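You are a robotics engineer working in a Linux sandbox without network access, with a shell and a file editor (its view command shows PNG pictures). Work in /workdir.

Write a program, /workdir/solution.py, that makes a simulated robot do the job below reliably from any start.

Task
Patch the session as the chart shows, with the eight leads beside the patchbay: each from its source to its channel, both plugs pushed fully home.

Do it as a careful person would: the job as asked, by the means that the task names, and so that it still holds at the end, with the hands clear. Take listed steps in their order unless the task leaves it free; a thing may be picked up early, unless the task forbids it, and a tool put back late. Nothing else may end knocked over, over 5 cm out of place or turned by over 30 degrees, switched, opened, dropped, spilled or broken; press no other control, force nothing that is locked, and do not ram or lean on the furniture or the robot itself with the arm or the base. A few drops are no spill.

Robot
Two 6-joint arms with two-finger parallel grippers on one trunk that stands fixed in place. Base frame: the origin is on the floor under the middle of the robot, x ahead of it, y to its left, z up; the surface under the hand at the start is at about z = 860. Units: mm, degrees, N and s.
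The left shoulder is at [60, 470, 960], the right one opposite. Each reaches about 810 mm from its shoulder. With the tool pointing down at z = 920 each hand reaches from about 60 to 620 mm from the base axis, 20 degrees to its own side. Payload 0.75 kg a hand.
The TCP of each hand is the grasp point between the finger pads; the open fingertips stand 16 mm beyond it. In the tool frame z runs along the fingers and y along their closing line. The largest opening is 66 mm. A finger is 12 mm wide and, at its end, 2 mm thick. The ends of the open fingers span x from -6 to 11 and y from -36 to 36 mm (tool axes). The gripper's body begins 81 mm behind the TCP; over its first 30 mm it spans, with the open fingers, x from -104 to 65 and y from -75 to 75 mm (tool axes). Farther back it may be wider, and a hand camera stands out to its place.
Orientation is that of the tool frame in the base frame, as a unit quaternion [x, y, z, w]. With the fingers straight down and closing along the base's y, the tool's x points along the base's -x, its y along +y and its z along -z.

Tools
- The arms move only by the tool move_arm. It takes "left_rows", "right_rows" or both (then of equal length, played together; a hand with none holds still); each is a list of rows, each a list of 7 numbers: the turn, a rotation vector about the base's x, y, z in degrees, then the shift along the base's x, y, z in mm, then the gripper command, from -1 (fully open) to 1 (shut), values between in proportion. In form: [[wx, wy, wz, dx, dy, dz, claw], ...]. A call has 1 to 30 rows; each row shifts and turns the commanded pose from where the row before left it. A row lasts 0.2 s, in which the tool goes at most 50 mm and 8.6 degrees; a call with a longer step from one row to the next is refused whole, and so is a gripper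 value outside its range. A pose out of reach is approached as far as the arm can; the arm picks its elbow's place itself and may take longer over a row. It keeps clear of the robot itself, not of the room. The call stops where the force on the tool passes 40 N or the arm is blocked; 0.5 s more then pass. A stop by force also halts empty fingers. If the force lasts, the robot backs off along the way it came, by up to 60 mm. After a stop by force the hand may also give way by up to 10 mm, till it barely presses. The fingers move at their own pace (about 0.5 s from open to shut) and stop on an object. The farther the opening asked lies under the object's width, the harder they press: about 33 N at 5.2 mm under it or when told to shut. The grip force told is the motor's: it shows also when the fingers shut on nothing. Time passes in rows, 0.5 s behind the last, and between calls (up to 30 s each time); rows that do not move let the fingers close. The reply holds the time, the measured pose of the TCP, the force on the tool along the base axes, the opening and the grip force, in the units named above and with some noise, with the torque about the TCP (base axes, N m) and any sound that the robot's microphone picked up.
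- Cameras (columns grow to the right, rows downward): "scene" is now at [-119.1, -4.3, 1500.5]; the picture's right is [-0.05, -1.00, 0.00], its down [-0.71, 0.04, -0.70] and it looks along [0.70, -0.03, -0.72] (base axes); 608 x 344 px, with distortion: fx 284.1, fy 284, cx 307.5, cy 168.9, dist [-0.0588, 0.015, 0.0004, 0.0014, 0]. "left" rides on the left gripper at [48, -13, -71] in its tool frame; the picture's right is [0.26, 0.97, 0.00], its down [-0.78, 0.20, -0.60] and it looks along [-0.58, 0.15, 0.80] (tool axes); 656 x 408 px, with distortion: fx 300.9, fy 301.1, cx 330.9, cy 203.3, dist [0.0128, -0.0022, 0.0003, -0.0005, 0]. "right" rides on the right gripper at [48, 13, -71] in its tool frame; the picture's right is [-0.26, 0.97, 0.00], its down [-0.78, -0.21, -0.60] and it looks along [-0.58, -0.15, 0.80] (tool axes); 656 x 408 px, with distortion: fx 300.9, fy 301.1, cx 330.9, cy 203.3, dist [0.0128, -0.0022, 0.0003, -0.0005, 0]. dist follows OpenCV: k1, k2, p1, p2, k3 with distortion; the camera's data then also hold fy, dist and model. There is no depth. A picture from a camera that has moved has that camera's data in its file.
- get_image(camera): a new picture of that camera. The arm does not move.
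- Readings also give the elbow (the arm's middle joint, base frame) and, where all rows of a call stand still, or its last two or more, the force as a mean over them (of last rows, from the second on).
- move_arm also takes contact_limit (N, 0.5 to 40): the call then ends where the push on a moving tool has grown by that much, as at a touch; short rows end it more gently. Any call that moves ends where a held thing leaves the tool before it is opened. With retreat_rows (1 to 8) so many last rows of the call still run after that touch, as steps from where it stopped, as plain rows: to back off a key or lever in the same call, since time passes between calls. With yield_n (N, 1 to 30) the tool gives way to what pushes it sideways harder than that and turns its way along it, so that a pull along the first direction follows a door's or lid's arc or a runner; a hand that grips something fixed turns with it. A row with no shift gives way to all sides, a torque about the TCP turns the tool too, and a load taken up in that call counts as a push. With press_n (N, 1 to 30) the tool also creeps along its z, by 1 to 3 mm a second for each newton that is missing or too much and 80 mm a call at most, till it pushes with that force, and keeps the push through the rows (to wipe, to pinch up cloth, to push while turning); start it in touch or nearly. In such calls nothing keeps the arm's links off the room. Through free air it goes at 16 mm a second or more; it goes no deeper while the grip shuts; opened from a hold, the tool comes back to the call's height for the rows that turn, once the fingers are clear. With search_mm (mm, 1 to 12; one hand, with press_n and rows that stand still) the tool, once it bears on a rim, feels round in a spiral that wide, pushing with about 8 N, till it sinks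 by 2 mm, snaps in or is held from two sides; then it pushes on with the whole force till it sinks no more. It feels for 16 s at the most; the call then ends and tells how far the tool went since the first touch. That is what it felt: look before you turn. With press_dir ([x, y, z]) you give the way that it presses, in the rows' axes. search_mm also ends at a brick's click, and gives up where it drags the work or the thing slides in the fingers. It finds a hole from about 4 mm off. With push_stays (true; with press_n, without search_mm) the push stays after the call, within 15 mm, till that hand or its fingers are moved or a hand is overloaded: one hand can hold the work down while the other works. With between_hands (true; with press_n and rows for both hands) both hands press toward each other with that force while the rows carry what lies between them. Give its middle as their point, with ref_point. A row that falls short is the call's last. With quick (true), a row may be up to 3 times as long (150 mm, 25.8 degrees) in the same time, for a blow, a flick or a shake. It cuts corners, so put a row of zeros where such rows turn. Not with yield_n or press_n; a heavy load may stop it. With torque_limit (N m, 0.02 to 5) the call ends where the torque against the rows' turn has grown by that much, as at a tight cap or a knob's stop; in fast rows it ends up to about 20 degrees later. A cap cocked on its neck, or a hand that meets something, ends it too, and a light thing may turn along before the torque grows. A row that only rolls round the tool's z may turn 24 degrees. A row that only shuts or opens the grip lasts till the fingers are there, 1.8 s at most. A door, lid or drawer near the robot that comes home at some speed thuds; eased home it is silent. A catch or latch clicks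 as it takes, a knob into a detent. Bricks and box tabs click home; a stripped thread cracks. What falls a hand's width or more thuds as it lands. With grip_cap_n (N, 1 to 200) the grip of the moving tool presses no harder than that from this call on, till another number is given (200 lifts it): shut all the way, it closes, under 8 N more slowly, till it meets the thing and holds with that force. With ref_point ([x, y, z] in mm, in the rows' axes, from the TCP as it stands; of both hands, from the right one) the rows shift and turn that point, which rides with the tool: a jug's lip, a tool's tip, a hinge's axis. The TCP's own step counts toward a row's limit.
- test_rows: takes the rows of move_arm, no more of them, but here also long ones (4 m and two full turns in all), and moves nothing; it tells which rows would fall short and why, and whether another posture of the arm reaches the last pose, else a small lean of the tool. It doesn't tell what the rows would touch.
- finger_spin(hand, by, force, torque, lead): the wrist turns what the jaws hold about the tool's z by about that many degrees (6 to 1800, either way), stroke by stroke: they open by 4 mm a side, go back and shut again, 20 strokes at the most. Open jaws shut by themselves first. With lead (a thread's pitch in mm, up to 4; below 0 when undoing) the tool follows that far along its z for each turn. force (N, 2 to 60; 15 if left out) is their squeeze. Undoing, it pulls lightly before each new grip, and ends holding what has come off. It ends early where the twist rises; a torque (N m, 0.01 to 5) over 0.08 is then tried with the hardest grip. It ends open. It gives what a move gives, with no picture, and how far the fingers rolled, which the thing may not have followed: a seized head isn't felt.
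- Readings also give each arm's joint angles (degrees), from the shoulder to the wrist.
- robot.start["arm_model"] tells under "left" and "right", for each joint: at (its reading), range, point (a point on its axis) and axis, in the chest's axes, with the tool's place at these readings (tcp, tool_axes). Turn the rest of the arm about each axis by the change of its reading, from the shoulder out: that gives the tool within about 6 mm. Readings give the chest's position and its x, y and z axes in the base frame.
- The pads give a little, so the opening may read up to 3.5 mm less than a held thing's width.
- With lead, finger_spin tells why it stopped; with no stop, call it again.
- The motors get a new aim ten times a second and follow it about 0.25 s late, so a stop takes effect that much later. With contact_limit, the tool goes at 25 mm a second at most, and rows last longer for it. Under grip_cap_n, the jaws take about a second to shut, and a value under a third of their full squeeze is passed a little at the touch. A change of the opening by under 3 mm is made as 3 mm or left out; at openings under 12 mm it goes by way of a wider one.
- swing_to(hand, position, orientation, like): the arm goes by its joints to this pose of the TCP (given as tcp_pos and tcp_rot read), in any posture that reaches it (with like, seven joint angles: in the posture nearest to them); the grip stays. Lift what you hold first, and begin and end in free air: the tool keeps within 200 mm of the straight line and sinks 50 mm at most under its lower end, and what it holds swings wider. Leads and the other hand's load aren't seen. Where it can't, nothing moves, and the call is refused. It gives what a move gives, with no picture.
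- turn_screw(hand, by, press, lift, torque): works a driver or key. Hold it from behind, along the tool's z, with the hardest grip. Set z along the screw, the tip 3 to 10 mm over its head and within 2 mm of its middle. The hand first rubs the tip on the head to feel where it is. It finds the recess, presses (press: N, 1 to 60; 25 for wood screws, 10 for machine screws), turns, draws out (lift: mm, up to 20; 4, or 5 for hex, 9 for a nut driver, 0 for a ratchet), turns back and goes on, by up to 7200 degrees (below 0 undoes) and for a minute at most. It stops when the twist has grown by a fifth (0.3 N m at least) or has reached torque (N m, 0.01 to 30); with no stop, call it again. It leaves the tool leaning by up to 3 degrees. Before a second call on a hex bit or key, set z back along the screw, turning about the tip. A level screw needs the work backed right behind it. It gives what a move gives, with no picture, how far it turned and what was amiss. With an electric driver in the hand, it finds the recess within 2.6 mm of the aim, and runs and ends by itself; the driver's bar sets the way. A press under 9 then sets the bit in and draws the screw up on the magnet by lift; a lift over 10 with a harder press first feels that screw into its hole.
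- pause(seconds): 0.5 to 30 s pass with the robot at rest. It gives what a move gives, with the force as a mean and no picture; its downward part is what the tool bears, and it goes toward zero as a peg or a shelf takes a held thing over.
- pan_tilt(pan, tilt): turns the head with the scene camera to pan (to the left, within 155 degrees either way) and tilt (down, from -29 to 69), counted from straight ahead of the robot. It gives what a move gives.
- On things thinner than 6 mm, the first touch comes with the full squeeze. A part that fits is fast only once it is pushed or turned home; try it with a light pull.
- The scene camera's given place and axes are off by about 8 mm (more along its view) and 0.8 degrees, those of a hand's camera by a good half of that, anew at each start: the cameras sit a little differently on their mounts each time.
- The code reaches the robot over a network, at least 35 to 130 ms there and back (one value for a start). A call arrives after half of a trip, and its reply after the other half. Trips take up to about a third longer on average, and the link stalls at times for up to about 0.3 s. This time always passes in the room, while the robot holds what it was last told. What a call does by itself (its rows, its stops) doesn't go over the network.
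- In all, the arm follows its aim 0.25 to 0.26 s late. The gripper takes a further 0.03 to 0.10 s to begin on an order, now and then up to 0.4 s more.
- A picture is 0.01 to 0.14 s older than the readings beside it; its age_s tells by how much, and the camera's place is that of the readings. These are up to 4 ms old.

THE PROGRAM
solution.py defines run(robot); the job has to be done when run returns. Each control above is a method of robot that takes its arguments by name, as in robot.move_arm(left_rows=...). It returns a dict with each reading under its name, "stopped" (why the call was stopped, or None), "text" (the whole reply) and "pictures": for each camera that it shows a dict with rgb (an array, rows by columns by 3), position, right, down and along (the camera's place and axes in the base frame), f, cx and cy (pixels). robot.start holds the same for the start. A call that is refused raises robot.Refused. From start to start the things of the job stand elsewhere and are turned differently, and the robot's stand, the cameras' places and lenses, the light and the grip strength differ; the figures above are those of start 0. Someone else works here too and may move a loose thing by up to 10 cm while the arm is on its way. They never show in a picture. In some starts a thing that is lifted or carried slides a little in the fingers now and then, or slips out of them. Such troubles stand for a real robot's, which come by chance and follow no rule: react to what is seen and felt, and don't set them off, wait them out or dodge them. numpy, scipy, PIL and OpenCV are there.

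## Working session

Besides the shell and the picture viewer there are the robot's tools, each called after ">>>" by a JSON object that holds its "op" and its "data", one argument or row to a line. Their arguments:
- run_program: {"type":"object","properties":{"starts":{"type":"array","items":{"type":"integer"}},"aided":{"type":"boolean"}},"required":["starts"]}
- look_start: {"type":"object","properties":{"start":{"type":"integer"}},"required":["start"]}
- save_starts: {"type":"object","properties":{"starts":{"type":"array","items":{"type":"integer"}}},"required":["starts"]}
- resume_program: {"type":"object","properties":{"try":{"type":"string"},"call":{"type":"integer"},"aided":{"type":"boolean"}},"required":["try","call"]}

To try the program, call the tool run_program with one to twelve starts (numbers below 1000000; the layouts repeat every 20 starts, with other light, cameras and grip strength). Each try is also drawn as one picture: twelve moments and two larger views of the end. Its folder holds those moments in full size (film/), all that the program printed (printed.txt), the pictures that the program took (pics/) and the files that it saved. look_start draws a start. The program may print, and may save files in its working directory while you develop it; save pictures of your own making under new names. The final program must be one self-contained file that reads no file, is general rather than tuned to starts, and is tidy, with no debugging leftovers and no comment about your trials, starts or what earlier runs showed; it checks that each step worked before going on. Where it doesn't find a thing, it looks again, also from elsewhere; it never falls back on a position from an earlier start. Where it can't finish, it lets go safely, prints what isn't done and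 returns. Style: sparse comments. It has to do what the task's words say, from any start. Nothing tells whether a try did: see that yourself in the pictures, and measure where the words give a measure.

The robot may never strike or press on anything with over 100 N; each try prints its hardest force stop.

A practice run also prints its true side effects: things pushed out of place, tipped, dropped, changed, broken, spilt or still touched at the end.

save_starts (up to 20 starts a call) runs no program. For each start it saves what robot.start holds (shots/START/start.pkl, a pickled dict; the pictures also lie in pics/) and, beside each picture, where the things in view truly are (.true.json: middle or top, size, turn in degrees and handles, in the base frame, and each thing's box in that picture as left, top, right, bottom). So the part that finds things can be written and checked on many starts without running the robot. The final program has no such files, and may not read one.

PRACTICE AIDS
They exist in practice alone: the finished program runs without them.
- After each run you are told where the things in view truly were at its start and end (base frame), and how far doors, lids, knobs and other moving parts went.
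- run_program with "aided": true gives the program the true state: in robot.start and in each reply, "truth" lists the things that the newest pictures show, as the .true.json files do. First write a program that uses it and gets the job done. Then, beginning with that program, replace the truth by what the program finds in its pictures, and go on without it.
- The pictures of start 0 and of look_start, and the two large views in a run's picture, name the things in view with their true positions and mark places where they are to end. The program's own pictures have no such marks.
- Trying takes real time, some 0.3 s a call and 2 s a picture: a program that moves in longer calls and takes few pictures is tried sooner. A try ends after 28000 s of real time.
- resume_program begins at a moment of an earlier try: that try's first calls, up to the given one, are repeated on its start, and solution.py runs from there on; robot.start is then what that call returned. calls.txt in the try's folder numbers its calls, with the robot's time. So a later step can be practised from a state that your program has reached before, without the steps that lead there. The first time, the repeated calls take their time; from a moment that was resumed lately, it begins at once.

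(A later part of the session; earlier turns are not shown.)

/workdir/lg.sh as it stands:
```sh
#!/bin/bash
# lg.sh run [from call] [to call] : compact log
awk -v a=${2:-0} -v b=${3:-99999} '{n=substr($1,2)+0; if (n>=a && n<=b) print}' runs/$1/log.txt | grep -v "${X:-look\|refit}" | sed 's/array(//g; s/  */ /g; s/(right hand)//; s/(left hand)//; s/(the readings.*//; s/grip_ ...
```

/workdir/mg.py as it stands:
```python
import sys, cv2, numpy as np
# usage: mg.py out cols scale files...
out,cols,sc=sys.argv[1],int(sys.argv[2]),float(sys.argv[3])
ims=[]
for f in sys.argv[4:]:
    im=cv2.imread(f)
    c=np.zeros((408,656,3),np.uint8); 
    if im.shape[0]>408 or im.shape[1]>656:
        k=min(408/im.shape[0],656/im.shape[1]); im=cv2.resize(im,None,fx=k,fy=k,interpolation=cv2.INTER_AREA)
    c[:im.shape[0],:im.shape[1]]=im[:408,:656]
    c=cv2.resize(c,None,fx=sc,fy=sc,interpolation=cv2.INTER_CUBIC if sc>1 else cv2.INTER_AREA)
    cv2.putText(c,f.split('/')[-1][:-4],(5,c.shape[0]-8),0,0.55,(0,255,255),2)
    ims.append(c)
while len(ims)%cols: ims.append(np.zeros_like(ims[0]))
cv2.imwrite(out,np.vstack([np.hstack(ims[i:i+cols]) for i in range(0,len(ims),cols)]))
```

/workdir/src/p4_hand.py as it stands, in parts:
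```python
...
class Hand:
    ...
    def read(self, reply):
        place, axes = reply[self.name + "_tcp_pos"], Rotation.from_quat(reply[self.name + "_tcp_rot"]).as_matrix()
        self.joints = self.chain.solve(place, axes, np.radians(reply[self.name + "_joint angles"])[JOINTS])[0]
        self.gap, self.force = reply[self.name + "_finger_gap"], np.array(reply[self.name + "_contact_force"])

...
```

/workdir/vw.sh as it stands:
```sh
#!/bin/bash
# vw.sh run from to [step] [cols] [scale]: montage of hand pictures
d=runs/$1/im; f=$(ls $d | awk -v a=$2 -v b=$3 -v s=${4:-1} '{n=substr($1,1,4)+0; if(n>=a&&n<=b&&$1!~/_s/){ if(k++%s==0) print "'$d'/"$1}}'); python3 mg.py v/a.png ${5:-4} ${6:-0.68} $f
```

```bash
cd /workdir; X="look\|refit\|tight" W=170 ./lg.sh 017_start21 21 116 | head -120; ./vw.sh 017_start21 21 116 1 5 0.55
```

```text
[21 33] plugs green [([ 20., -381., -43.]), -177, 0, 0.65), ([ 22., -417., -43.]), -178, 0, 0.64)]
[21 33] plugs pink [([ -4., -479., -43.]), 165, 0, 0.65), ([ -13., -514., -43.]), 165, 0, 0.63)]
[21 33] order (red, orange, yellow, purple, blue, white, green, pink) {1: s1s2s3s4s5s6c1c2c3c4c5c6c7, -1: s1s2s3s4s5s6s7s8c1c2c3c4c5c6c7c8}
[21 33] == point start
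[22 33] bay [310.4 -14.7 910. ] -2.0 0.78 0.78
[22 33] grasp 10.41 10.74 30 [100. 14.1]
[23 39] mv l 8 [326. 197.7 928.9] F [0.8 0.4 3.1] gap 65.9 0.1 
[24 39] plugs red [([ 27., 205., -43.]), -178, 0, 0.56), ([ 25., 241., -43.]), -177, 0, 0.54)]
[24 39] grasp 10.44 9.98 30 [100. 14.1]
[25 41] mv l 6 [352.6 189.5 892.2] F [ 0.5 -0.3 3.9] gap 30.0 0.1 
[26 42] mv l 2 [354.5 186.6 879.2] F [-0.2 1.8 7.9] gap 30.0 0.8 
[27 43] mv l 1 [354.6 186.4 878.6] F [ 2. -0.4 4.1] gap 12.2 33.1 
[27 43] picked at [ 5.7 -0.7 12.1]
[28 44] mv l 4 [349.9 189.9 944.6] F [-0.8 -1. -5.4] gap 12.2 33.2 
[29 44] held [ 4.9 0. 14.6] angle 100.48 side 0.06 q 0.53 tip [-25.1 209.5 22.2] [([4, 246, -43], 90), ([1, 212, 23], 90)]
[29 44] == point red {}
[29 44] route [((S, 1), (S, 1)), ((C, 3), (C, 3))]
[29 44] pivot 0.82 15.99 30 [ -0.1 168.4 -33.5] 20.0
[30 49] mv l 18 [324.9 203.5 922.4] F [2. 0.3 2.5] gap 12.2 33.0 
[31 52] mv l 11 {cap: 10} [326.3 177.4 935.3] F [ 6.7 -5.6 0.1] gap 12.6 8.0 
[32 53] mv l 5 {cap: 200} [324.5 187.5 979.9] F [-1. 0.2 -5.5] gap 11.8 32.9 
[33 53] held [ 1.7 0.5 15.2] angle 26.41 side 0.02 q 0.53 tip [ -1.6 184.7 10.6] [([-26, 222, -42], 82), ([-10, 205, 43], 26)]
[33 53] route [((S, 1), (S, 1)), ((C, 3), (C, 3))]
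[34 59] mv l 24 [349.1 115.6 992.9] F [-7.1 6.8 -3.3] gap 11.8 32.5 
[35 59] held [ 1.2 0.4 16. ] angle 26.98 side -0.87 q 0.56 tip [ 29. 135.5 20.9] [([-31, 184, -42], 82), ([20, 135, 58], 2)]
[35 59] now wound 0.0
[36 60] mv l 2 [347.8 115.6 981.5] F [ 7.4 -7.9 -0.3] gap 11.8 32.7 
[37 60] T (S, 1) tip [ 0.4 -0. 10.2] lean [-0.5 -0.9] ([349.0, 106.0, 958.0], 2)
[37 60] cords [(0.0, 0, 0.0), (0.0, 0, 0.0)]
[38 61] mv l 1 [348.1 115.8 975.6] F [ 2.4 -0.2 3.6] gap 11.8 33.1 
[39 61] T (S, 1) tip [1.1 0.6 3.9] lean [-0.4 -0.3] ([349.0, 106.0, 951.0], 2)
[40 63] mv l 2 [347. 115. 962.3] F [-0.8 -1.3 3.9] gap 11.8 32.9 
[41 63] T (S, 1) tip [ 0. -0.5 -9.1] lean [-0.5 -0.8] ([348.0, 105.0, 938.0], 2)
[42 64] mv l 2 [347.8 114.3 952.8] F [ 0.1 -2.9 10.2] gap 11.8 32.8 
[42 64] T (S, 1) tip [ -0.8 -0.9 -18.4] lean [-1. -0.9] ([348.0, 105.0, 938.0], 2)
[43 66] mv l 6 [347.8 114.1 941.1] F [ 7.5 -10.2 11.1] gap 11.8 32.6 snap 
[44 66] standing red (S, 1) [ 0.9 -0.2 -0. ] [-1. 0.6] q 0.33 ([349.0, 104.0, 918.0], 1)
[44 66] pushed [ 0.8 -1.1 -0.7] 16 [0. 0. 0.] True 0
[45 67] mv l 1 [347.7 113.9 941. ] F [ 4.9 -7.9 -3.5] gap 11.8 32.7 
[46 68] mv l 1 [347.6 113.8 941.1] F [-2.2 0.4 -0.2] gap 23.7 0.1 
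[47 70] mv l 5 [ 320.8 149.7 1054.4] F [-0.1 -0.7 -6.5] gap 23.7 0.1 
[47 70] == point red {s1: re0}
[48 72] mv l 7 [ 359.3 201.3 1020.3] F [-9.5 8.3 -4.9] gap 65.9 0.0 
[49 72] plugs red [([ -5., 185., -43.]), 174, 0, 0.51)]
[49 72] grasp 23.64 0.65 22 [90. 20.]
[50 76] mv l 12 [301.4 190.4 934.5] F [ 0.8 -1.2 3.7] gap 65.9 0.0 
[51 76] plugs red [([ -5., 185., -43.]), 174, 0, 0.63)]
[51 76] grasp 23.61 0.68 22 [90. 20.]
[52 78] mv l 6 [322.6 171.1 894. ] F [-1. 5.8 11.2] gap 21.5 0.1 
[53 79] mv l 2 [326.2 170.9 886.3] F [-8.2 18.9 26. ] gap 20.7 0.0 
[54 80] mv l 1 [326.5 166. 888.1] F [-4.3 13.2 23.2] gap 0.0 25.4 
[54 80] picked at [10.6 1.2 22.8]
[54 80] TROUBLE the fingers missed the plug
[55 81] mv l 1 {cap: 200} [328. 171.8 884.1] F [-5. 18.6 23.9] gap 24.1 0.0 
[56 82] mv l 4 [323.4 169. 988. ] F [ 0.5 0.4 -5.4] gap 25.9 0.0 
[57 82] bay [310.5 -15.7 910. ] -2.0 0.76 0.75
[57 82] == point red {s1: re0}
[58 85] mv l 9 [ 333. 190.1 1018.7] F [-7.2 9.2 -4.1] gap 65.9 0.1 
[59 85] plugs red [([ -5., 184., -43.]), 176, 0, 0.54)]
[59 85] grasp 23.72 0.89 22 [90. 20.]
[60 88] mv l 12 [301.2 188.6 932.7] F [ 0.9 -1. 4.3] gap 65.9 0.0 
[61 88] plugs red [([ -5., 185., -43.]), 176, 0, 0.62)]
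[61 88] grasp 23.67 0.92 22 [90. 20.]
[62 91] mv l 7 [323. 170.3 894.3] F [0.7 4.7 9.4] gap 21.8 0.1 
[63 92] mv l 2 [327.3 170. 884.5] F [-4.1 13.7 20.6] gap 20.7 0.0 
[64 93] mv l 1 [326.8 165. 887.8] F [-2.7 9.3 20.8] gap 0.0 26.0 
[64 93] picked at [11. 1.6 22.4]
[64 93] TROUBLE the fingers missed the plug
[65 94] mv l 1 {cap: 200} [328.2 170.7 883.6] F [-5.3 14.4 20.8] gap 24.4 0.1 
[66 95] mv l 4 [323.9 170.3 989.6] F [ 0.2 0.2 -5.1] gap 25.9 0.1 
[67 95] bay [310.6 -16.6 910. ] -2.0 0.75 0.75
[67 95] == point red {s1: re0}
[68 99] mv l 14 [ 323.7 186.5 1018.6] F [-7.1 9.2 -4.9] gap 65.9 0.0 
[69 99] plugs red [([ -6., 185., -43.]), 177, 0, 0.56)]
[69 99] grasp 23.55 1.29 22 [90. 20.]
[70 103] mv l 16 [302.8 189. 934.6] F [ 1.8 -1.9 4.1] gap 65.9 0.1 
[71 103] plugs red [([ -6., 184., -43.]), 177, 0, 0.61)]
[71 103] grasp 23.89 0.94 22 [90. 20.]
[72 106] mv l 7 [323. 169.3 894. ] F [ 0.5 4.6 10. ] gap 21.8 0.1 
[73 107] mv l 2 [326.3 168.9 884.3] F [-4.1 15.5 21.4] gap 20.7 0.0 
[74 108] mv l 1 [326.4 164. 887.8] F [-3. 10.7 20.6] gap 0.0 25.6 
[74 108] picked at [11.1 2.1 22.3]
[74 108] TROUBLE the fingers missed the plug
[75 108] mv l 1 {cap: 200} [327.5 169.8 882.4] F [-3.8 14.9 15.6] gap 24.4 0.0 
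[76 110] mv l 4 [322.2 168.3 988.8] F [ 1. 0.1 -5.4] gap 25.9 0.0 
[77 110] bay [310.6 -17.7 910. ] -2.0 0.75 0.75
[77 110] == point red {s1: re0}
[78 113] mv l 10 [ 331.7 188.6 1020.3] F [-8.3 8.7 -4. ] gap 65.9 0.1 
[79 113] plugs red [([ -6., 185., -43.]), 173, 0, 0.55)]
[79 113] grasp 20.85 0.7 22 [90. 20.]
[80 116] mv l 11 [303.3 188.3 933.3] F [ 0. -0.8 4.1] gap 65.9 0.0 
[81 116] plugs red [([ -6., 185., -43.]), 173, 0, 0.61)]
[81 116] grasp 20.53 1.01 22 [90. 20.]
[82 118] mv l 6 [322.6 168.6 894.5] F [-0.2 5.3 11.5] gap 21.8 0.0 
[83 119] mv l 2 [325.4 168.9 885. ] F [-10.6 19.1 22.5] gap 21.1 0.1 
[84 120] mv l 1 [325.4 163. 888.1] F [-8.5 14.2 21.8] gap 0.0 25.6 
[84 120] picked at [ 9.7 2.4 22.1]
[84 120] TROUBLE the fingers missed the plug
[85 121] mv l 1 {cap: 200} [327.4 169.6 884.2] F [-5.6 17. 24.1] gap 24.4 0.0 
[86 122] mv l 4 [322. 170. 986.8] F [ 1.4 0.1 -3.8] gap 25.9 0.1 
[87 122] bay [310.8 -18.4 910. ] -2.0 0.74 0.74
[87 122] == point red {s1: re0}
[88 125] mv l 9 [ 333.9 186.2 1022.1] F [-7.7 8.7 -3. ] gap 65.9 0.1 
[89 125] plugs red [([ -6., 185., -43.]), 176, 0, 0.54)]
[89 125] grasp 21.29 1.05 22 [90. 20.]
[90 129] mv l 12 [301.4 187. 933.2] F [ 1.3 -0.2 3.3] gap 65.9 0.0 
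[91 129] plugs red [([ -7., 185., -43.]), 176, 0, 0.63)]
[91 129] grasp 21.35 1.01 22 [90. 20.]
[92 131] mv l 7 [321.4 167.9 893.1] F [-0.3 4. 9.2] gap 21.8 0.0 
[93 132] mv l 2 [325. 167.6 884.4] F [-9.6 17.9 22.1] gap 21.1 0.0 
[94 133] mv l 1 [325.5 162.4 887.8] F [-5.6 12.6 23.3] gap 0.0 25.2 
[94 133] picked at [10.2 1.9 22. ]
[94 133] TROUBLE the fingers missed the plug
[95 134] mv l 1 {cap: 200} [328.1 168.6 880.4] F [-4.2 15.6 15.7] gap 24.8 0.1 
[96 135] mv l 4 [320.8 168.8 991.5] F [ 0.8 0.8 -4.4] gap 25.9 0.1 
[97 135] bay [311.1 -19.7 910. ] -4.0 0.74 0.73
[97 135] == point red {s1: re0}
[98 139] mv l 14 [ 327.5 184.8 1020.5] F [-7.3 9.1 -4.3] gap 65.9 0.1 
[99 139] plugs red [([ -5., 188., -43.]), 168, 0, 0.54)]
[99 139] grasp 24.29 2.89 22 [90. 20.]
```

View /workdir/v/a.png

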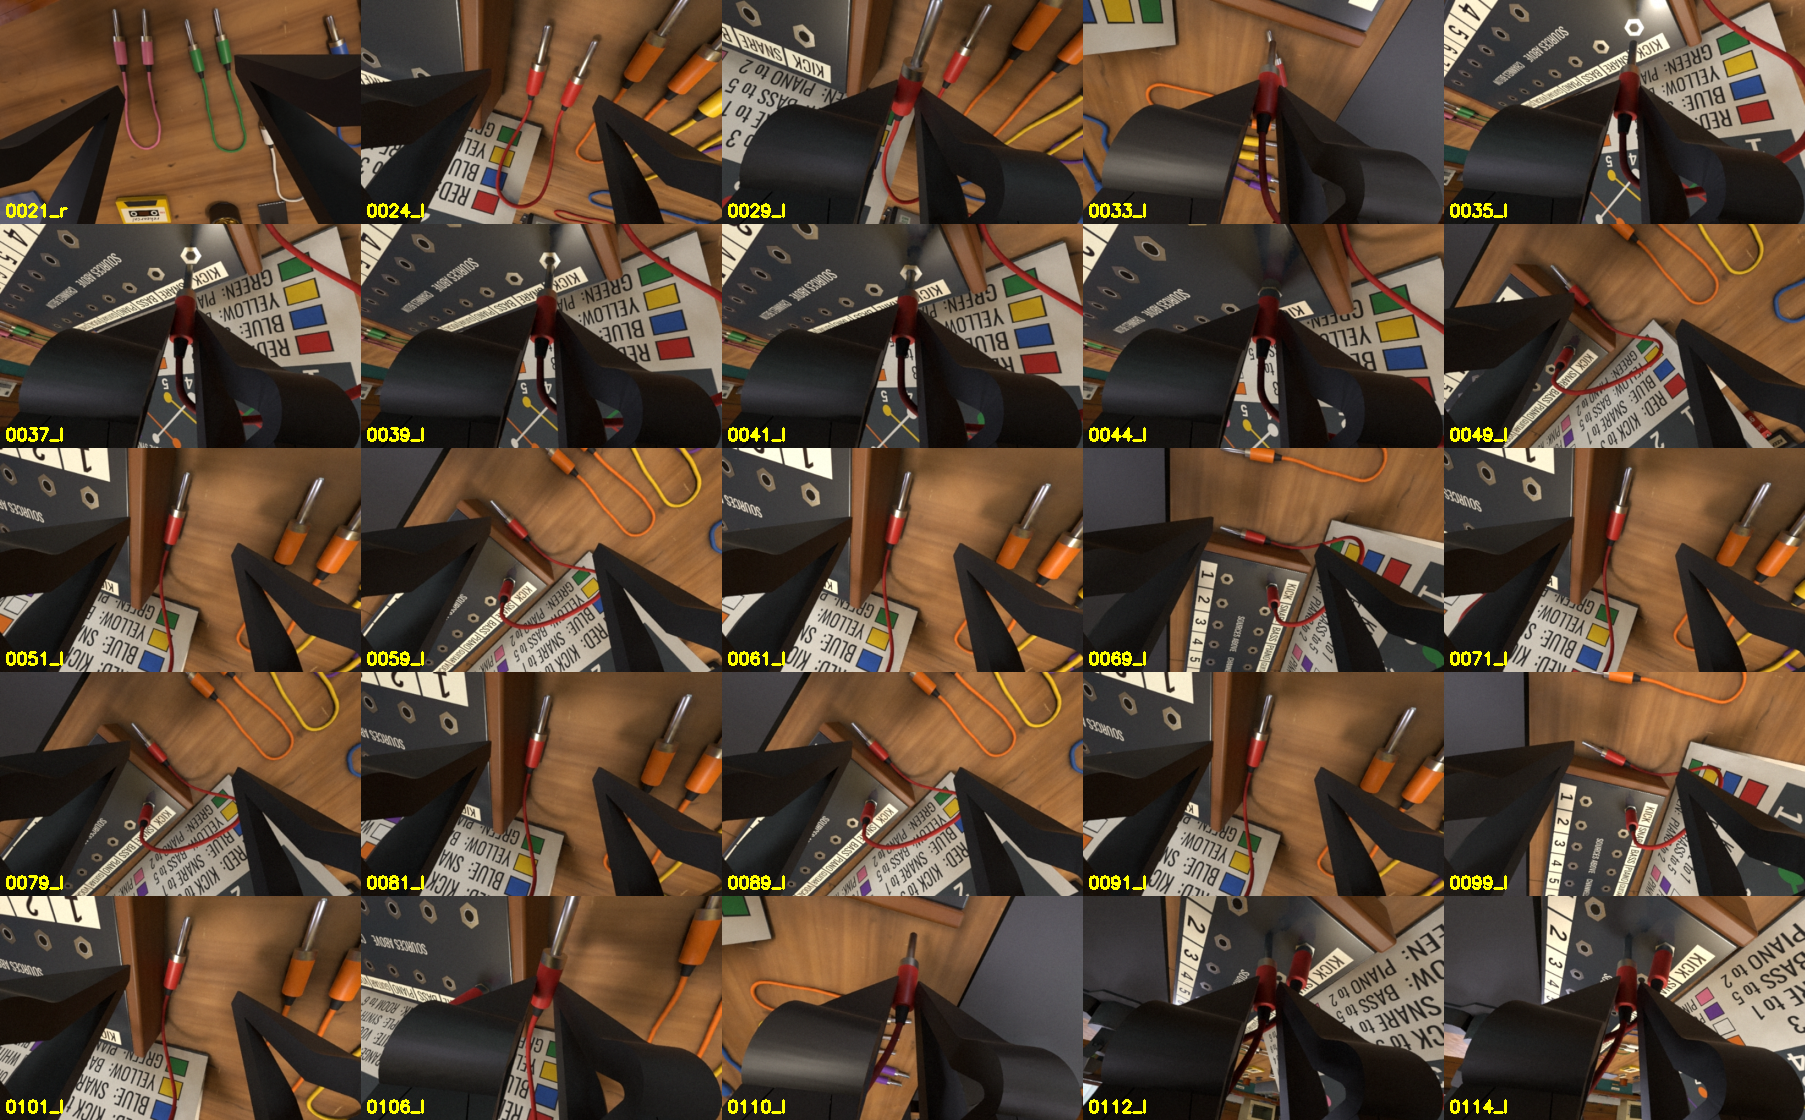

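```bash
cd /workdir; ls runs | tail -20; cat > t37.py <<'E'
import re,sys,glob
for run in sorted(glob.glob('runs/01[5-7]_*')):
    L=open(run+'/log.txt').read().split('\n'); pl=g=None; F=''
    for i,l in enumerate(L):
        if '  plugs ' in l: pl=l
        if '] grasp' in l: g=l
        if 'picked at' in l and g and pl:
            m=re.findall(r"array\(\[([^\]]*)\]\), (-?\d+), (-?\d+)",pl)
            P=min(m,key=lambda t:abs(float(t[0].split(',')[1])))
            y=abs(float(P[0].split(',')[1]))
            if y<222: print(run[5:],l.split()[0],P,' '.join(g.split()[3:]),'|',l.split('picked at')[1],re.search(r"F \[[^\]]*\]",L[i-2] if 'mv' in L[i-2] else L[i-3]+L[i-4]).group(0),[x.split('TROUBLE')[1] for x in L[i:i+6] if 'TROUBLE' in x])
            g=None
E
python3 t37.py | sed 's/  */ /g'
```

```text
013_start0
013_start1
013_start7
013_start8
014_start0
014_start1
014_start7
014_start8
015_start10
015_start11
015_start2
015_start5
016_start10
016_start13
016_start2
016_start5
017_start21
017_start22
017_start28
017_start33
015_start10 [29 (' 38., -205., -43.', '-178', '0') 9.2 16.0 30 [81. 13.4] | [ 4.7 0.2 11.9] F [1.7 0. 4.5] []
015_start10 [55 (' 53., -208., -32.', '-127', '-18') 7.45 15.11 30 [90. 18.5] | [5.1 0. 7.7] F [-7.8 -6.6 -0.2] []
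015_start11 [27 (' 21., -204., -43.', '177', '0') 6.88 15.37 30 [81. 9.] | [ 6.1 -1.2 9.8] F [5.8 4.6 6.9] []
015_start11 [63 (' 14., -189., -41.', '-173', '-6') 17.79 6.24 22 [100. 25.6] | [ 7. -1.7 11.4] F [ -8.9 -13.9 4.8] []
015_start2 [27 (' 1., -220., -43.', '-174', '0') 6.88 11.19 30 [81. 9.] | [ 5. 0.5 10.3] F [0.4 1.6 6.7] []
015_start2 [53 (' 20., -195., -40.', '-170', '-8') 12.54 9.9 22 [90. 21.5] | [ 7.3 -2. 11.2] F [-3.7 -4.5 2.3] []
015_start5 [27 (' 15., 212., -43.', '176', '0') 8.09 14.93 30 [100. 10.] | [ 5.3 1.3 10.3] F [-10.1 9.2 3.6] []
015_start5 [57 (' 55., 212., -40.', '119', '-7') 9.02 14.14 30 [108. 25.5] | [ 7.1 -0.9 9. ] F [-9. 8.2 1.7] []
016_start10 [29 (' 38., -206., -43.', '-178', '0') 8.34 9.75 30 [100. 10.] | [5.1 0.5 8.8] F [0.4 1.5 4. ] []
016_start10 [56 (' 71., -199., -41.', '-93', '-7') 12.72 7.72 22 [90. 11.9] | [ 5.5 -1.2 8.6] F [1.6 2.4 8.3] []
016_start10 [212 ('-15., 185., -41.', '172', '-6') 21.46 2.55 22 [100. 25.7] | [ 7.2 -0.8 12.7] F [-12.7 14.4 13.5] []
016_start10 [365 (' -42., -201., -43.', '-168', '0') 12.45 10.36 22 [100. 14.1] | [ 5.7 0.2 11.4] F [-10.1 -8.6 6.6] []
016_start10 [684 (' 70., 198., -43.', '100', '0') 14.02 9.59 22 [108. 20.5] | [ 6.5 -1.2 11.9] F [-7.1 4. 3. ] []
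016_start10 [892 (' 20., 218., -40.', '139', '-8') 7.0 12.94 30 [90. 7.8] | [ 4.8 -0.6 7.8] F [ 2.1 -0.8 3.9] []
016_start10 [1026 (' 69., 156., 7.', '98', '3') 11.61 9.88 22 [81. 15.6] | [ 7.4 -2. 19.8] F [ 5.6 -7.2 16.7] [' the arm was stopped']
016_start10 [1059 (' 69., 158., 7.', '99', '0') 11.42 11.89 22 [73. 19.6] | [ 4.4 -1. 8.5] F [-13.3 18.1 -3.3] []
016_start13 [419 (' 62., 198., -43.', '103', '0') 12.98 12.3 30 [108. 20.5] | [ 5.3 -2. 12.8] F [-7. 8.7 5.5] []
016_start2 [27 (' 1., -220., -43.', '-175', '0') 6.88 11.57 30 [81. 9.] | [ 5.4 0. 10.5] F [0.8 1.7 7.7] []
016_start2 [56 (' 15., -187., -43.', '-178', '0') 23.72 4.58 22 [100. 22.3] | [ 8.2 -3.6 17.4] F [ -7.9 -14.6 15.7] []
016_start2 [245 (' -7., 191., -43.', '-178', '0') 20.32 0.93 22 [90. 10.] | [11. -4.2 20. ] F [-1.8 11.6 25.6] [' the fingers missed the plug']
016_start2 [255 (' -8., 185., -43.', '-175', '0') 23.47 0.83 22 [90. 20.] | [12.1 -6. 19.8] F [ 1.8 8.3 14.6] [' the fingers missed the plug']
016_start5 [27 (' 14., 212., -43.', '176', '0') 8.09 14.7 30 [100. 10.] | [ 5.6 1.1 10.3] F [-11.8 9.7 4.1] []
016_start5 [58 (' 57., 209., -40.', '115', '-8') 9.02 10.48 30 [108. 25.5] | [5.8 0.2 8.7] F [-9.5 7.9 2.1] []
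016_start5 [150 ('-19., 208., -32.', '151', '-18') 6.69 11.24 30 [73. 9.6] | [ 5.1 -0.8 10. ] F [1.6 1.1 9.4] []
016_start5 [566 (' 25., -203., -43.', '-176', '0') 8.09 14.91 30 [100. 10.] | [ 5.5 -4.1 10.8] F [-0.5 -0.9 11.3] []
016_start5 [593 (' -31., -192., -28.', '-173', '-23') 14.03 6.8 22 [65. 27.3] | [6.2 0.8 8.4] F [ 0.7 -1.9 6. ] []
016_start5 [690 (' 56., -198., -40.', '-112', '-7') 9.01 13.58 30 [108. 25.4] | [ 5. -0.2 10. ] F [-10.6 -7. 8.3] []
016_start5 [834 (' 67., -199., -43.', '-106', '0') 13.61 11.76 22 [108. 20.5] | [ 5.9 1.5 13.3] F [-10.3 -6.4 8.5] []
017_start21 [27 (' 27., 205., -43.', '-178', '0') 10.44 9.98 30 [100. 14.1] | [ 5.7 -0.7 12.1] F [-0.2 1.8 7.9] []
017_start21 [54 (' -5., 185., -43.', '174', '0') 23.61 0.68 22 [90. 20.] | [10.6 1.2 22.8] F [-8.2 18.9 26. ] [' the fingers missed the plug']
017_start21 [64 (' -5., 185., -43.', '176', '0') 23.67 0.92 22 [90. 20.] | [11. 1.6 22.4] F [-4.1 13.7 20.6] [' the fingers missed the plug']
017_start21 [74 (' -6., 184., -43.', '177', '0') 23.89 0.94 22 [90. 20.] | [11.1 2.1 22.3] F [-4.1 15.5 21.4] [' the fingers missed the plug']
017_start21 [84 (' -6., 185., -43.', '173', '0') 20.53 1.01 22 [90. 20.] | [ 9.7 2.4 22.1] F [-10.6 19.1 22.5] [' the fingers missed the plug']
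017_start21 [94 (' -7., 185., -43.', '176', '0') 21.35 1.01 22 [90. 20.] | [10.2 1.9 22. ] F [-9.6 17.9 22.1] [' the fingers missed the plug']
017_start21 [104 (' -6., 188., -43.', '167', '0') 24.51 2.69 22 [90. 20.] | [ 8.7 -0.9 16.9] F [-12. 17.7 13.2] []
017_start21 [211 ('-28., 198., -17.', '108', '-34') 4.8 11.85 30 [55. 1.2] | [ 6.9 -0.2 10.1] F [-2. 3.1 13.7] []
017_start22 [27 (' 1., -219., -43.', '-172', '0') 6.9 12.73 30 [90. 0.] | [5.8 2.8 8.2] F [1.8 0.6 8.7] []
017_start22 [52 (' -64., -195., -17.', '-133', '-40') 5.89 9.56 30 [40. 17.6] | [ 4. -1.6 12.2] F [ 3.1 -0.2 13.4] []
017_start22 [121 (' -8., 208., -43.', '-178', '0') 9.2 13.26 30 [90. 10.] | [ 5.7 -1.8 11.9] F [ 2.2 2.3 13.3] []
017_start22 [150 ('-80., 209., -43.', '98', '0') 6.88 12.18 30 [81. 9.] | [4.6 1.4 9.9] F [-0.4 -2.4 10.4] []
017_start22 [224 ('-87., 61., -21.', '131', '-33') 10.06 10.66 30 [55. 41.] | [3.6 0.2 6.5] F [ 0.9 -9.2 -0.7] []
017_start22 [281 ('-35., 197., -15.', '87', '-43') 3.99 12.46 30 [40. 7.3] | [ 5.4 -1.2 7.2] F [ 0.6 -1.4 5.7] []
017_start22 [422 ('-11., 191., -33.', '-166', '-17') 10.22 6.58 22 [65. 20.1] | [5.3 0.8 8.4] F [1.4 3.4 6.9] []
017_start22 [479 ('-31., 220., -24.', '76', '-28') 4.65 15.6 30 [40. 21.6] | [ 5.2 -0.9 8.3] F [-0.1 -1.7 4.3] []
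017_start22 [643 (' 18., -199., -42.', '-152', '5') 11.61 10.45 22 [100. 20.3] | [ 7.9 -2.4 12.7] F [ -5.5 -10.2 7.4] []
017_start28 [58 (' -41., -186., -41.', '-179', '-7') 19.82 2.73 22 [90. 21.1] | [ 9.2 2.6 10.4] F [ -3.5 -14.9 16.8] []
017_start28 [313 (' -23., -188., -30.', '-169', '-20') 18.81 3.11 22 [65. 28.] | [ 7.7 -11.8 23.5] F [ -2.5 -12.2 23.8] [' the fingers missed the plug']
017_start28 [350 (' -60., -184., -37.', '180', '-12') 21.6 -0.13 22 [81. 19.9] | [11.7 3.1 15.6] F [-18.4 -24.8 18. ] []
017_start28 [425 (' 31., 194., -43.', '178', '0') 18.14 4.31 22 [100. 14.1] | [11. -1.3 16.1] F [-4. 8.7 17.6] [' the arm was stopped']
017_start28 [438 (' 31., 196., -43.', '176', '0') 17.05 5.79 22 [100. 14.1] | [ 7.8 -0.3 12.3] F [ 0.8 8.2 18. ] []
017_start28 [470 ('-52., 209., -21.', '127', '-33') 3.76 10.5 30 [28. 31.7] | [ 9.6 -1.7 21.4] F [ 18.7 -14. 25.2] []
017_start28 [531 ('-14., 196., -20.', '106', '-34') 5.49 10.58 30 [55. 8.3] | [ 4.7 -0.8 7.8] F [ 2. -1.3 3.8] []
017_start28 [589 (' 24., 210., -28.', '33', '-23') 5.4 10.57 30 [65. 1.6] | [ 5. -0.4 10.6] F [ 2.5 -0.6 13.2] []
017_start28 [676 ('-54., 218., -23.', '93', '-29') 4.57 15.71 30 [40. 20.5] | [7.3 0.2 8.1] F [ 2.4 -4.7 6.7] []
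017_start28 [745 (' 14., -214., -43.', '145', '0') 11.74 6.6 22 [81. 9.] | [ 5.9 -0.9 11.3] F [-0.4 -1.4 7.1] []
017_start28 [772 (' 9., -194., -17.', '-149', '-39') 10.83 9.25 30 [55. 24.2] | [5.2 4. 8.7] F [1.1 0.9 4.2] []
017_start33 [257 ('-57., 195., -19.', '123', '-30') 6.43 9.47 30 [55. 17.4] | [ 5.4 -0.4 8.8] F [ 5. -2.2 8.2] []
017_start33 [294 (' 28., 183., -32.', '5', '-18') 20.86 -1.23 22 [65. 28.6] | [-0.8 0.8 14.1] F [-16.2 25.2 17.5] []
017_start33 [325 ('-19., 189., -43.', '-170', '0') 19.99 6.82 22 [81. 21.9] | [ 6. 0.4 14.4] F [-0.1 4.3 9.3] []
017_start33 [352 ('-12., 187., -40.', '171', '-8') 19.89 3.95 22 [100. 26.7] | [ 7.2 0.2 13.8] F [-14.9 23. 12.6] []
017_start33 [473 (' 30., -209., -43.', '-178', '0') 10.41 12.97 30 [100. 14.1] | [ 4.6 0.2 12.4] F [-0.5 -1.9 10.2] []
017_start33 [500 (' -25., -194., -19.', '-130', '-36') 7.38 10.15 30 [55. 24.4] | [5.2 0.4 7.7] F [1.4 0.2 3.1] []
017_start33 [714 (' 27., -189., -12.', '-41', '-48') 8.01 10.62 30 [40. 32.2] | [4.1 0.6 8. ] F [-5.7 -2.4 0.3] []
```

```bash
cd /workdir; X="look\|refit\|tight" W=190 ./lg.sh 017_start21 103 135; for r in 017_start21 017_start22 017_start28 017_start33; do python3 t32.py $r | awk '/held/{f=1} /empty/{f=1} f' | cut -c1-130 | head -24; done
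```

```text
[103 146] mv l 2 [325.6 168.8 884. ] F [-12. 17.7 13.2] gap 21.5 0.0 
[104 147] mv l 1 [326.8 164.9 882.5] F [-9.2 11.9 8.7] gap 12.2 32.9 
[104 147] picked at [ 8.7 -0.9 16.9]
[105 148] mv l 3 [331. 174.7 946.2] F [ 0.1 -1.5 -6.5] gap 12.2 33.3 
[106 148] held [ 6. 0. 17.8] angle 91.14 side 0.46 q 0.61 tip [-47. 211.1 20.3] [([-23, 203, 24], 90), ([18, 134, 11], 0)]
[106 148] == point red {s1: re0}
[106 148] route [((S, 1), (S, 1)), ((C, 3), (C, 3))]
[106 148] pivot 1.23 18.45 30 [-30.4 168.4 -33.5] 20.0
[107 154] mv l 21 [296.8 202.6 925.9] F [ 2.4 -0.5 3.4] gap 12.2 33.4 
[108 156] mv l 10 {cap: 10} [297. 177. 938.7] F [ 5.2 -8.1 1. ] gap 12.2 10.3 
[109 158] mv l 5 {cap: 200} [289.9 185.6 973.2] F [ -0.9 -5.9 -14.2] gap 11.8 32.9 
[110 158] held [ 0.8 0.6 21.7] angle 30.41 side 0.26 q 0.67 tip [-40.4 181.2 -1.7] [([-49, 206, 34], 28), ([18, 134, 11], 1)]
[110 158] route [((S, 1), (S, 1)), ((C, 3), (C, 3))]
[110 158] wound -141.92 125.45 99.1 swing -20.0
[111 164] mv l 25 [311.6 74.5 982.9] F [ -5.3 22.9 -13.4] gap 11.8 33.2 
[112 164] held [ 1.3 -0.2 21.1] angle 22.29 side -2.35 q 0.47 tip [ 0.9 89.4 7.1] [([-23, 94, 45], 9), ([1, 100, 20], 6)]
[112 164] now wound 120.21
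[113 166] mv l 5 [289.4 43.8 988.2] F [ -2.2 26.6 -13.2] gap 12.2 32.9 
[115 166] bay [167. -81.5 910. ] -2.0 0.56 0.03
[115 166] TROUBLE the patchbay has moved
[116 167] mv l 1 {cap: 200} [289.4 43.8 988.1] F [ -1.7 26.1 -12.6] gap 12.2 32.5 
[117 167] bay [167.1 -81.6 910. ] -2.0 0.56 0.03
[118 169] mv l 2 [ 278.7 37. 1009.8] F [ -0.3 14.7 -21. ] gap 11.8 32.8 
[119 171] mv l 9 [289.7 195.7 962.2] F [ 0.2 -1.7 2.5] gap 11.8 33.4 pop 
[120 172] mv l 1 {cap: 200} [289.8 195.6 960.5] F [ 1.3 -2.9 3.5] gap 23.7 0.1 
[121 173] mv l 2 [291.3 191.7 981. ] F [-0.4 1.7 -5.6] gap 23.7 0.0 
[122 174] mv l 3 [ 292.7 189.3 1057.5] F [ 0.6 -0.5 -4.5] gap 23.7 0.1 
[123 176] mv l 9 [ 244.7 406.1 1112.7] F [ 5.6 -1.9 4. ] gap 65.9 0.1 
[124 177] mv r 2 [ 321.7 -456.9 1057.1] F [ 0.1 -1.3 -4.2] gap 65.9 0.1 
[125 179] mv r 3 [ 262.5 -424.7 1107.9] F [6. 0. 5.7] gap 65.9 0.1 
[126 179] bay [269.4 -86.5 910. ] 4.0 0.66
[128 181] mv l 6 [ 216.5 214.2 1044.3] F [-3.9 5.9 -3.9] gap 65.9 0.0 
[129 181] mount [ 5.5 -0. -2.1]
[130 184] mv l 14 [ 235.6 78.4 1045.4] F [-4.6 11.7 -5.6] gap 65.9 0.1 
[132 188] mv l 15 [ 227. 189.6 1020.4] F [ 4.3 -8.7 2.2] gap 65.9 0.0 
[133 188] plugs red [([ 34., 287., -43.]), 90, 0, 0.57)]
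[133 188] plugs orange [([ 62., 354., -43.]), -180, 0, 0.45)]
[133 188] plugs purple [([ 34., 514., -35.]), 160, 3, 0.55), ([ 46., 552., -36.]), 161, 3, 0.53)]
[133 188] plugs pink [([ 34., 288., -43.]), 89, 0, 0.47)]
[134 193] mv l 4 [ 267.7 339.9 1016.9] F [ 6.6 -3.4 1.6] gap 65.9 0.2 
[135 193] plugs red [([ 24., 287., -43.]), 89, 0, 0.57)]
[135 193] plugs yellow [([ 68., 454., -43.]), 176, 0, 0.47)]
[135 193] plugs orange [([ 52., 382., -43.]), 179, 0, 0.45)]
[135 193] plugs purple [([ 29., 512., -41.]), 157, 6, 0.57)]
017_start21 empty 62 [1.68 2.17 2.9  3.2 ]
017_start21 held 19 [ 1.85  2.83 13.22 19.55]
     109 l 5 F [ -1.  -6. -14.] load [  0.  -6. -10.] [-1. -1.] [-7.  9. 35.] 
     111 l 25 F [ -5.  23. -13.] load [  0.  15. -12.] [ 1. -1.] [  22. -111.   10.] 
     113 l 5 F [ -2.  27. -13.] load [  2.  18. -11.] [ 1. -1.] [-22. -31.   5.] 
     218 l 25 F [ 0. -3.  4.] load [-2.  5. -2.] [1. 1.] [  78. -222.   14.] 
017_start22 empty 96 [1.56 2.05 2.35 2.93]
     94 l 3 F [-2.  3.  6.] load [ 2. -6.  7.] [ 1. -1.] [ 11. -14. -25.] 
     579 r 4 F [-2. -3.  2.] load [4. 5. 3.] [ 1. -1.] [  1.  20. -42.] 
     637 r 10 F [3. 3. 3.] load [-5. -8. -2.] [-1.  1.] [ 36. 241.  -4.] 
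017_start22 held 37 [1.79 2.5  3.51 4.33]
     59 r 29 F [ -7. -19.  -4.] load [ 8. 28. 12.] [ 1. -1.] [  8. 261.  13.] 
     76 l 2 F [  4. -13.   1.] load [ 0. -6. -1.] [-1.  1.] [-1. 71. -1.] 
017_start28 empty 100 [ 2.81  4.64  9.75 12.34]
     16 r 14 F [-10. -11.  -5.] load [7. 6. 6.] [ 1. -1.] [ 11. 138.  -2.] 
     264 r 14 F [-13. -14.  -7.] load [6. 5. 5.] [ 1. -1.] [  8. 143.   1.] 
     266 r 14 F [-16.  -8.  -6.] load [-12.  -7.  -6.] [1.  0.3] [  57. -114.  -30.] 
     274 r 4 F [-17.  -8.  -5.] load [13.  4.  8.] [ 1. -1.] [164. -52.  -8.] 
     321 r 3 F [-4. -3. -0.] load [10.  5.  5.] [ 1. -1.] [117. -25.  -8.] 
     325 r 3 F [-2. -3.  1.] load [5. 7. 2.] [ 1. -1.] [ 21.  10. -30.] 
     344 r 7 F [-14.  -9.  -5.] load [5. 2. 3.] [ 1. -1.] [  93. -189.  -38.] 
     372 r 4 F [ -8. -16.  -8.] load [10. 13.  9.] [ 1. -1.] [-15. -16.  95.] 
     417 l 5 F [-11.  16.  -8.] load [ 3. -5.  4.] [ 1. -1.] [-36.  -5. 125.] 
     461 l 7 F [-9.  4. -4.] load [-10.   5.  -8.] [1. 1.] [ 41. 125. -48.] 
     524 l 6 F [-4.  7. -5.] load [ 3. -5.  0.] [ 1. -1.] [-51.  16. 116.] 
     716 r 6 F [ 6. 13.  3.] load [-3. -5. -2.] [-1.  1.] [ 23. 182. -65.] 
     733 r 6 F [ -9. -16.  -7.] load [5. 8. 6.] [ 1. -1.] [-51.  13. 125.] 
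     739 r 12 F [ 4.  2. -3.] load [-7. -4. -7.] [-1.  1.] [-6. 23. 20.] 
     798 r 6 F [-4. -9. -5.] load [2. 6. 1.] [ 1. -1.] [-51. -24. 118.] 
     820 r 5 F [ -9. -17.  -6.] load [3. 8. 6.] [ 1. -1.] [-31. -14.  89.] 
     823 r 4 F [-1. -2.  2.] load [ 8. 14.  5.] [ 1. -1.] [ 15.  12. -31.] 
017_start28 held 53 [ 3.68  4.63  5.69 12.32]
     36 r 20 F [-6. -9. -1.] load [ -8. -11.  -5.] [1. 1.] [ -7. 146.  10.] 
     197 r 26 F [0. 2. 4.] load [-4. -5. -2.] [1. 1.] [  2. 230.  15.] 
     361 r 28 F [-4. -7. -1.] load [ 96. 140.  71.] [ 1. -1.] [-13. 219.  15.] 
     721 r 2 F [-10. -18.  -5.] load [5. 9. 4.] [ 1. -1.] [ 1.  2. 39.] 
     830 r 2 F [-10. -18.  -5.] load [ 7. 15.  8.] [ 1. -1.] [ 1.  2. 41.] 
017_start33 empty 93 [1.56 2.18 3.38 4.9 ]
     7 l 14 F [-12.  17.  -8.] load [ 4. -8.  6.] [ 1. -1.] [   8. -142.    0.] 
     50 l 17 F [-12.  10.  -3.] load [-13.  12.  -8.] [1. 1.] [136.  20.  -8.] 
     54 l 4 F [ 0. -2.  4.] load [  6. -11.   6.] [ 1. -1.] [  7. -13. -34.] 
017_start33 held 56 [2.2  2.95 3.82 5.65]
     88 l 28 F [-0.  2. -1.] load [  73. -164.   61.] [ 1. -1.] [   1. -235.    6.] 
     195 l 30 F [ 2. -3.  4.] load [-5.  7. -1.] [-0.5  1. ] [  23. -152.   46.] 
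     302 l 30 F [-3.  8. -2.] load [-122.  248. -132.] [-1.  1.] [ -38. -221.   64.] 
```

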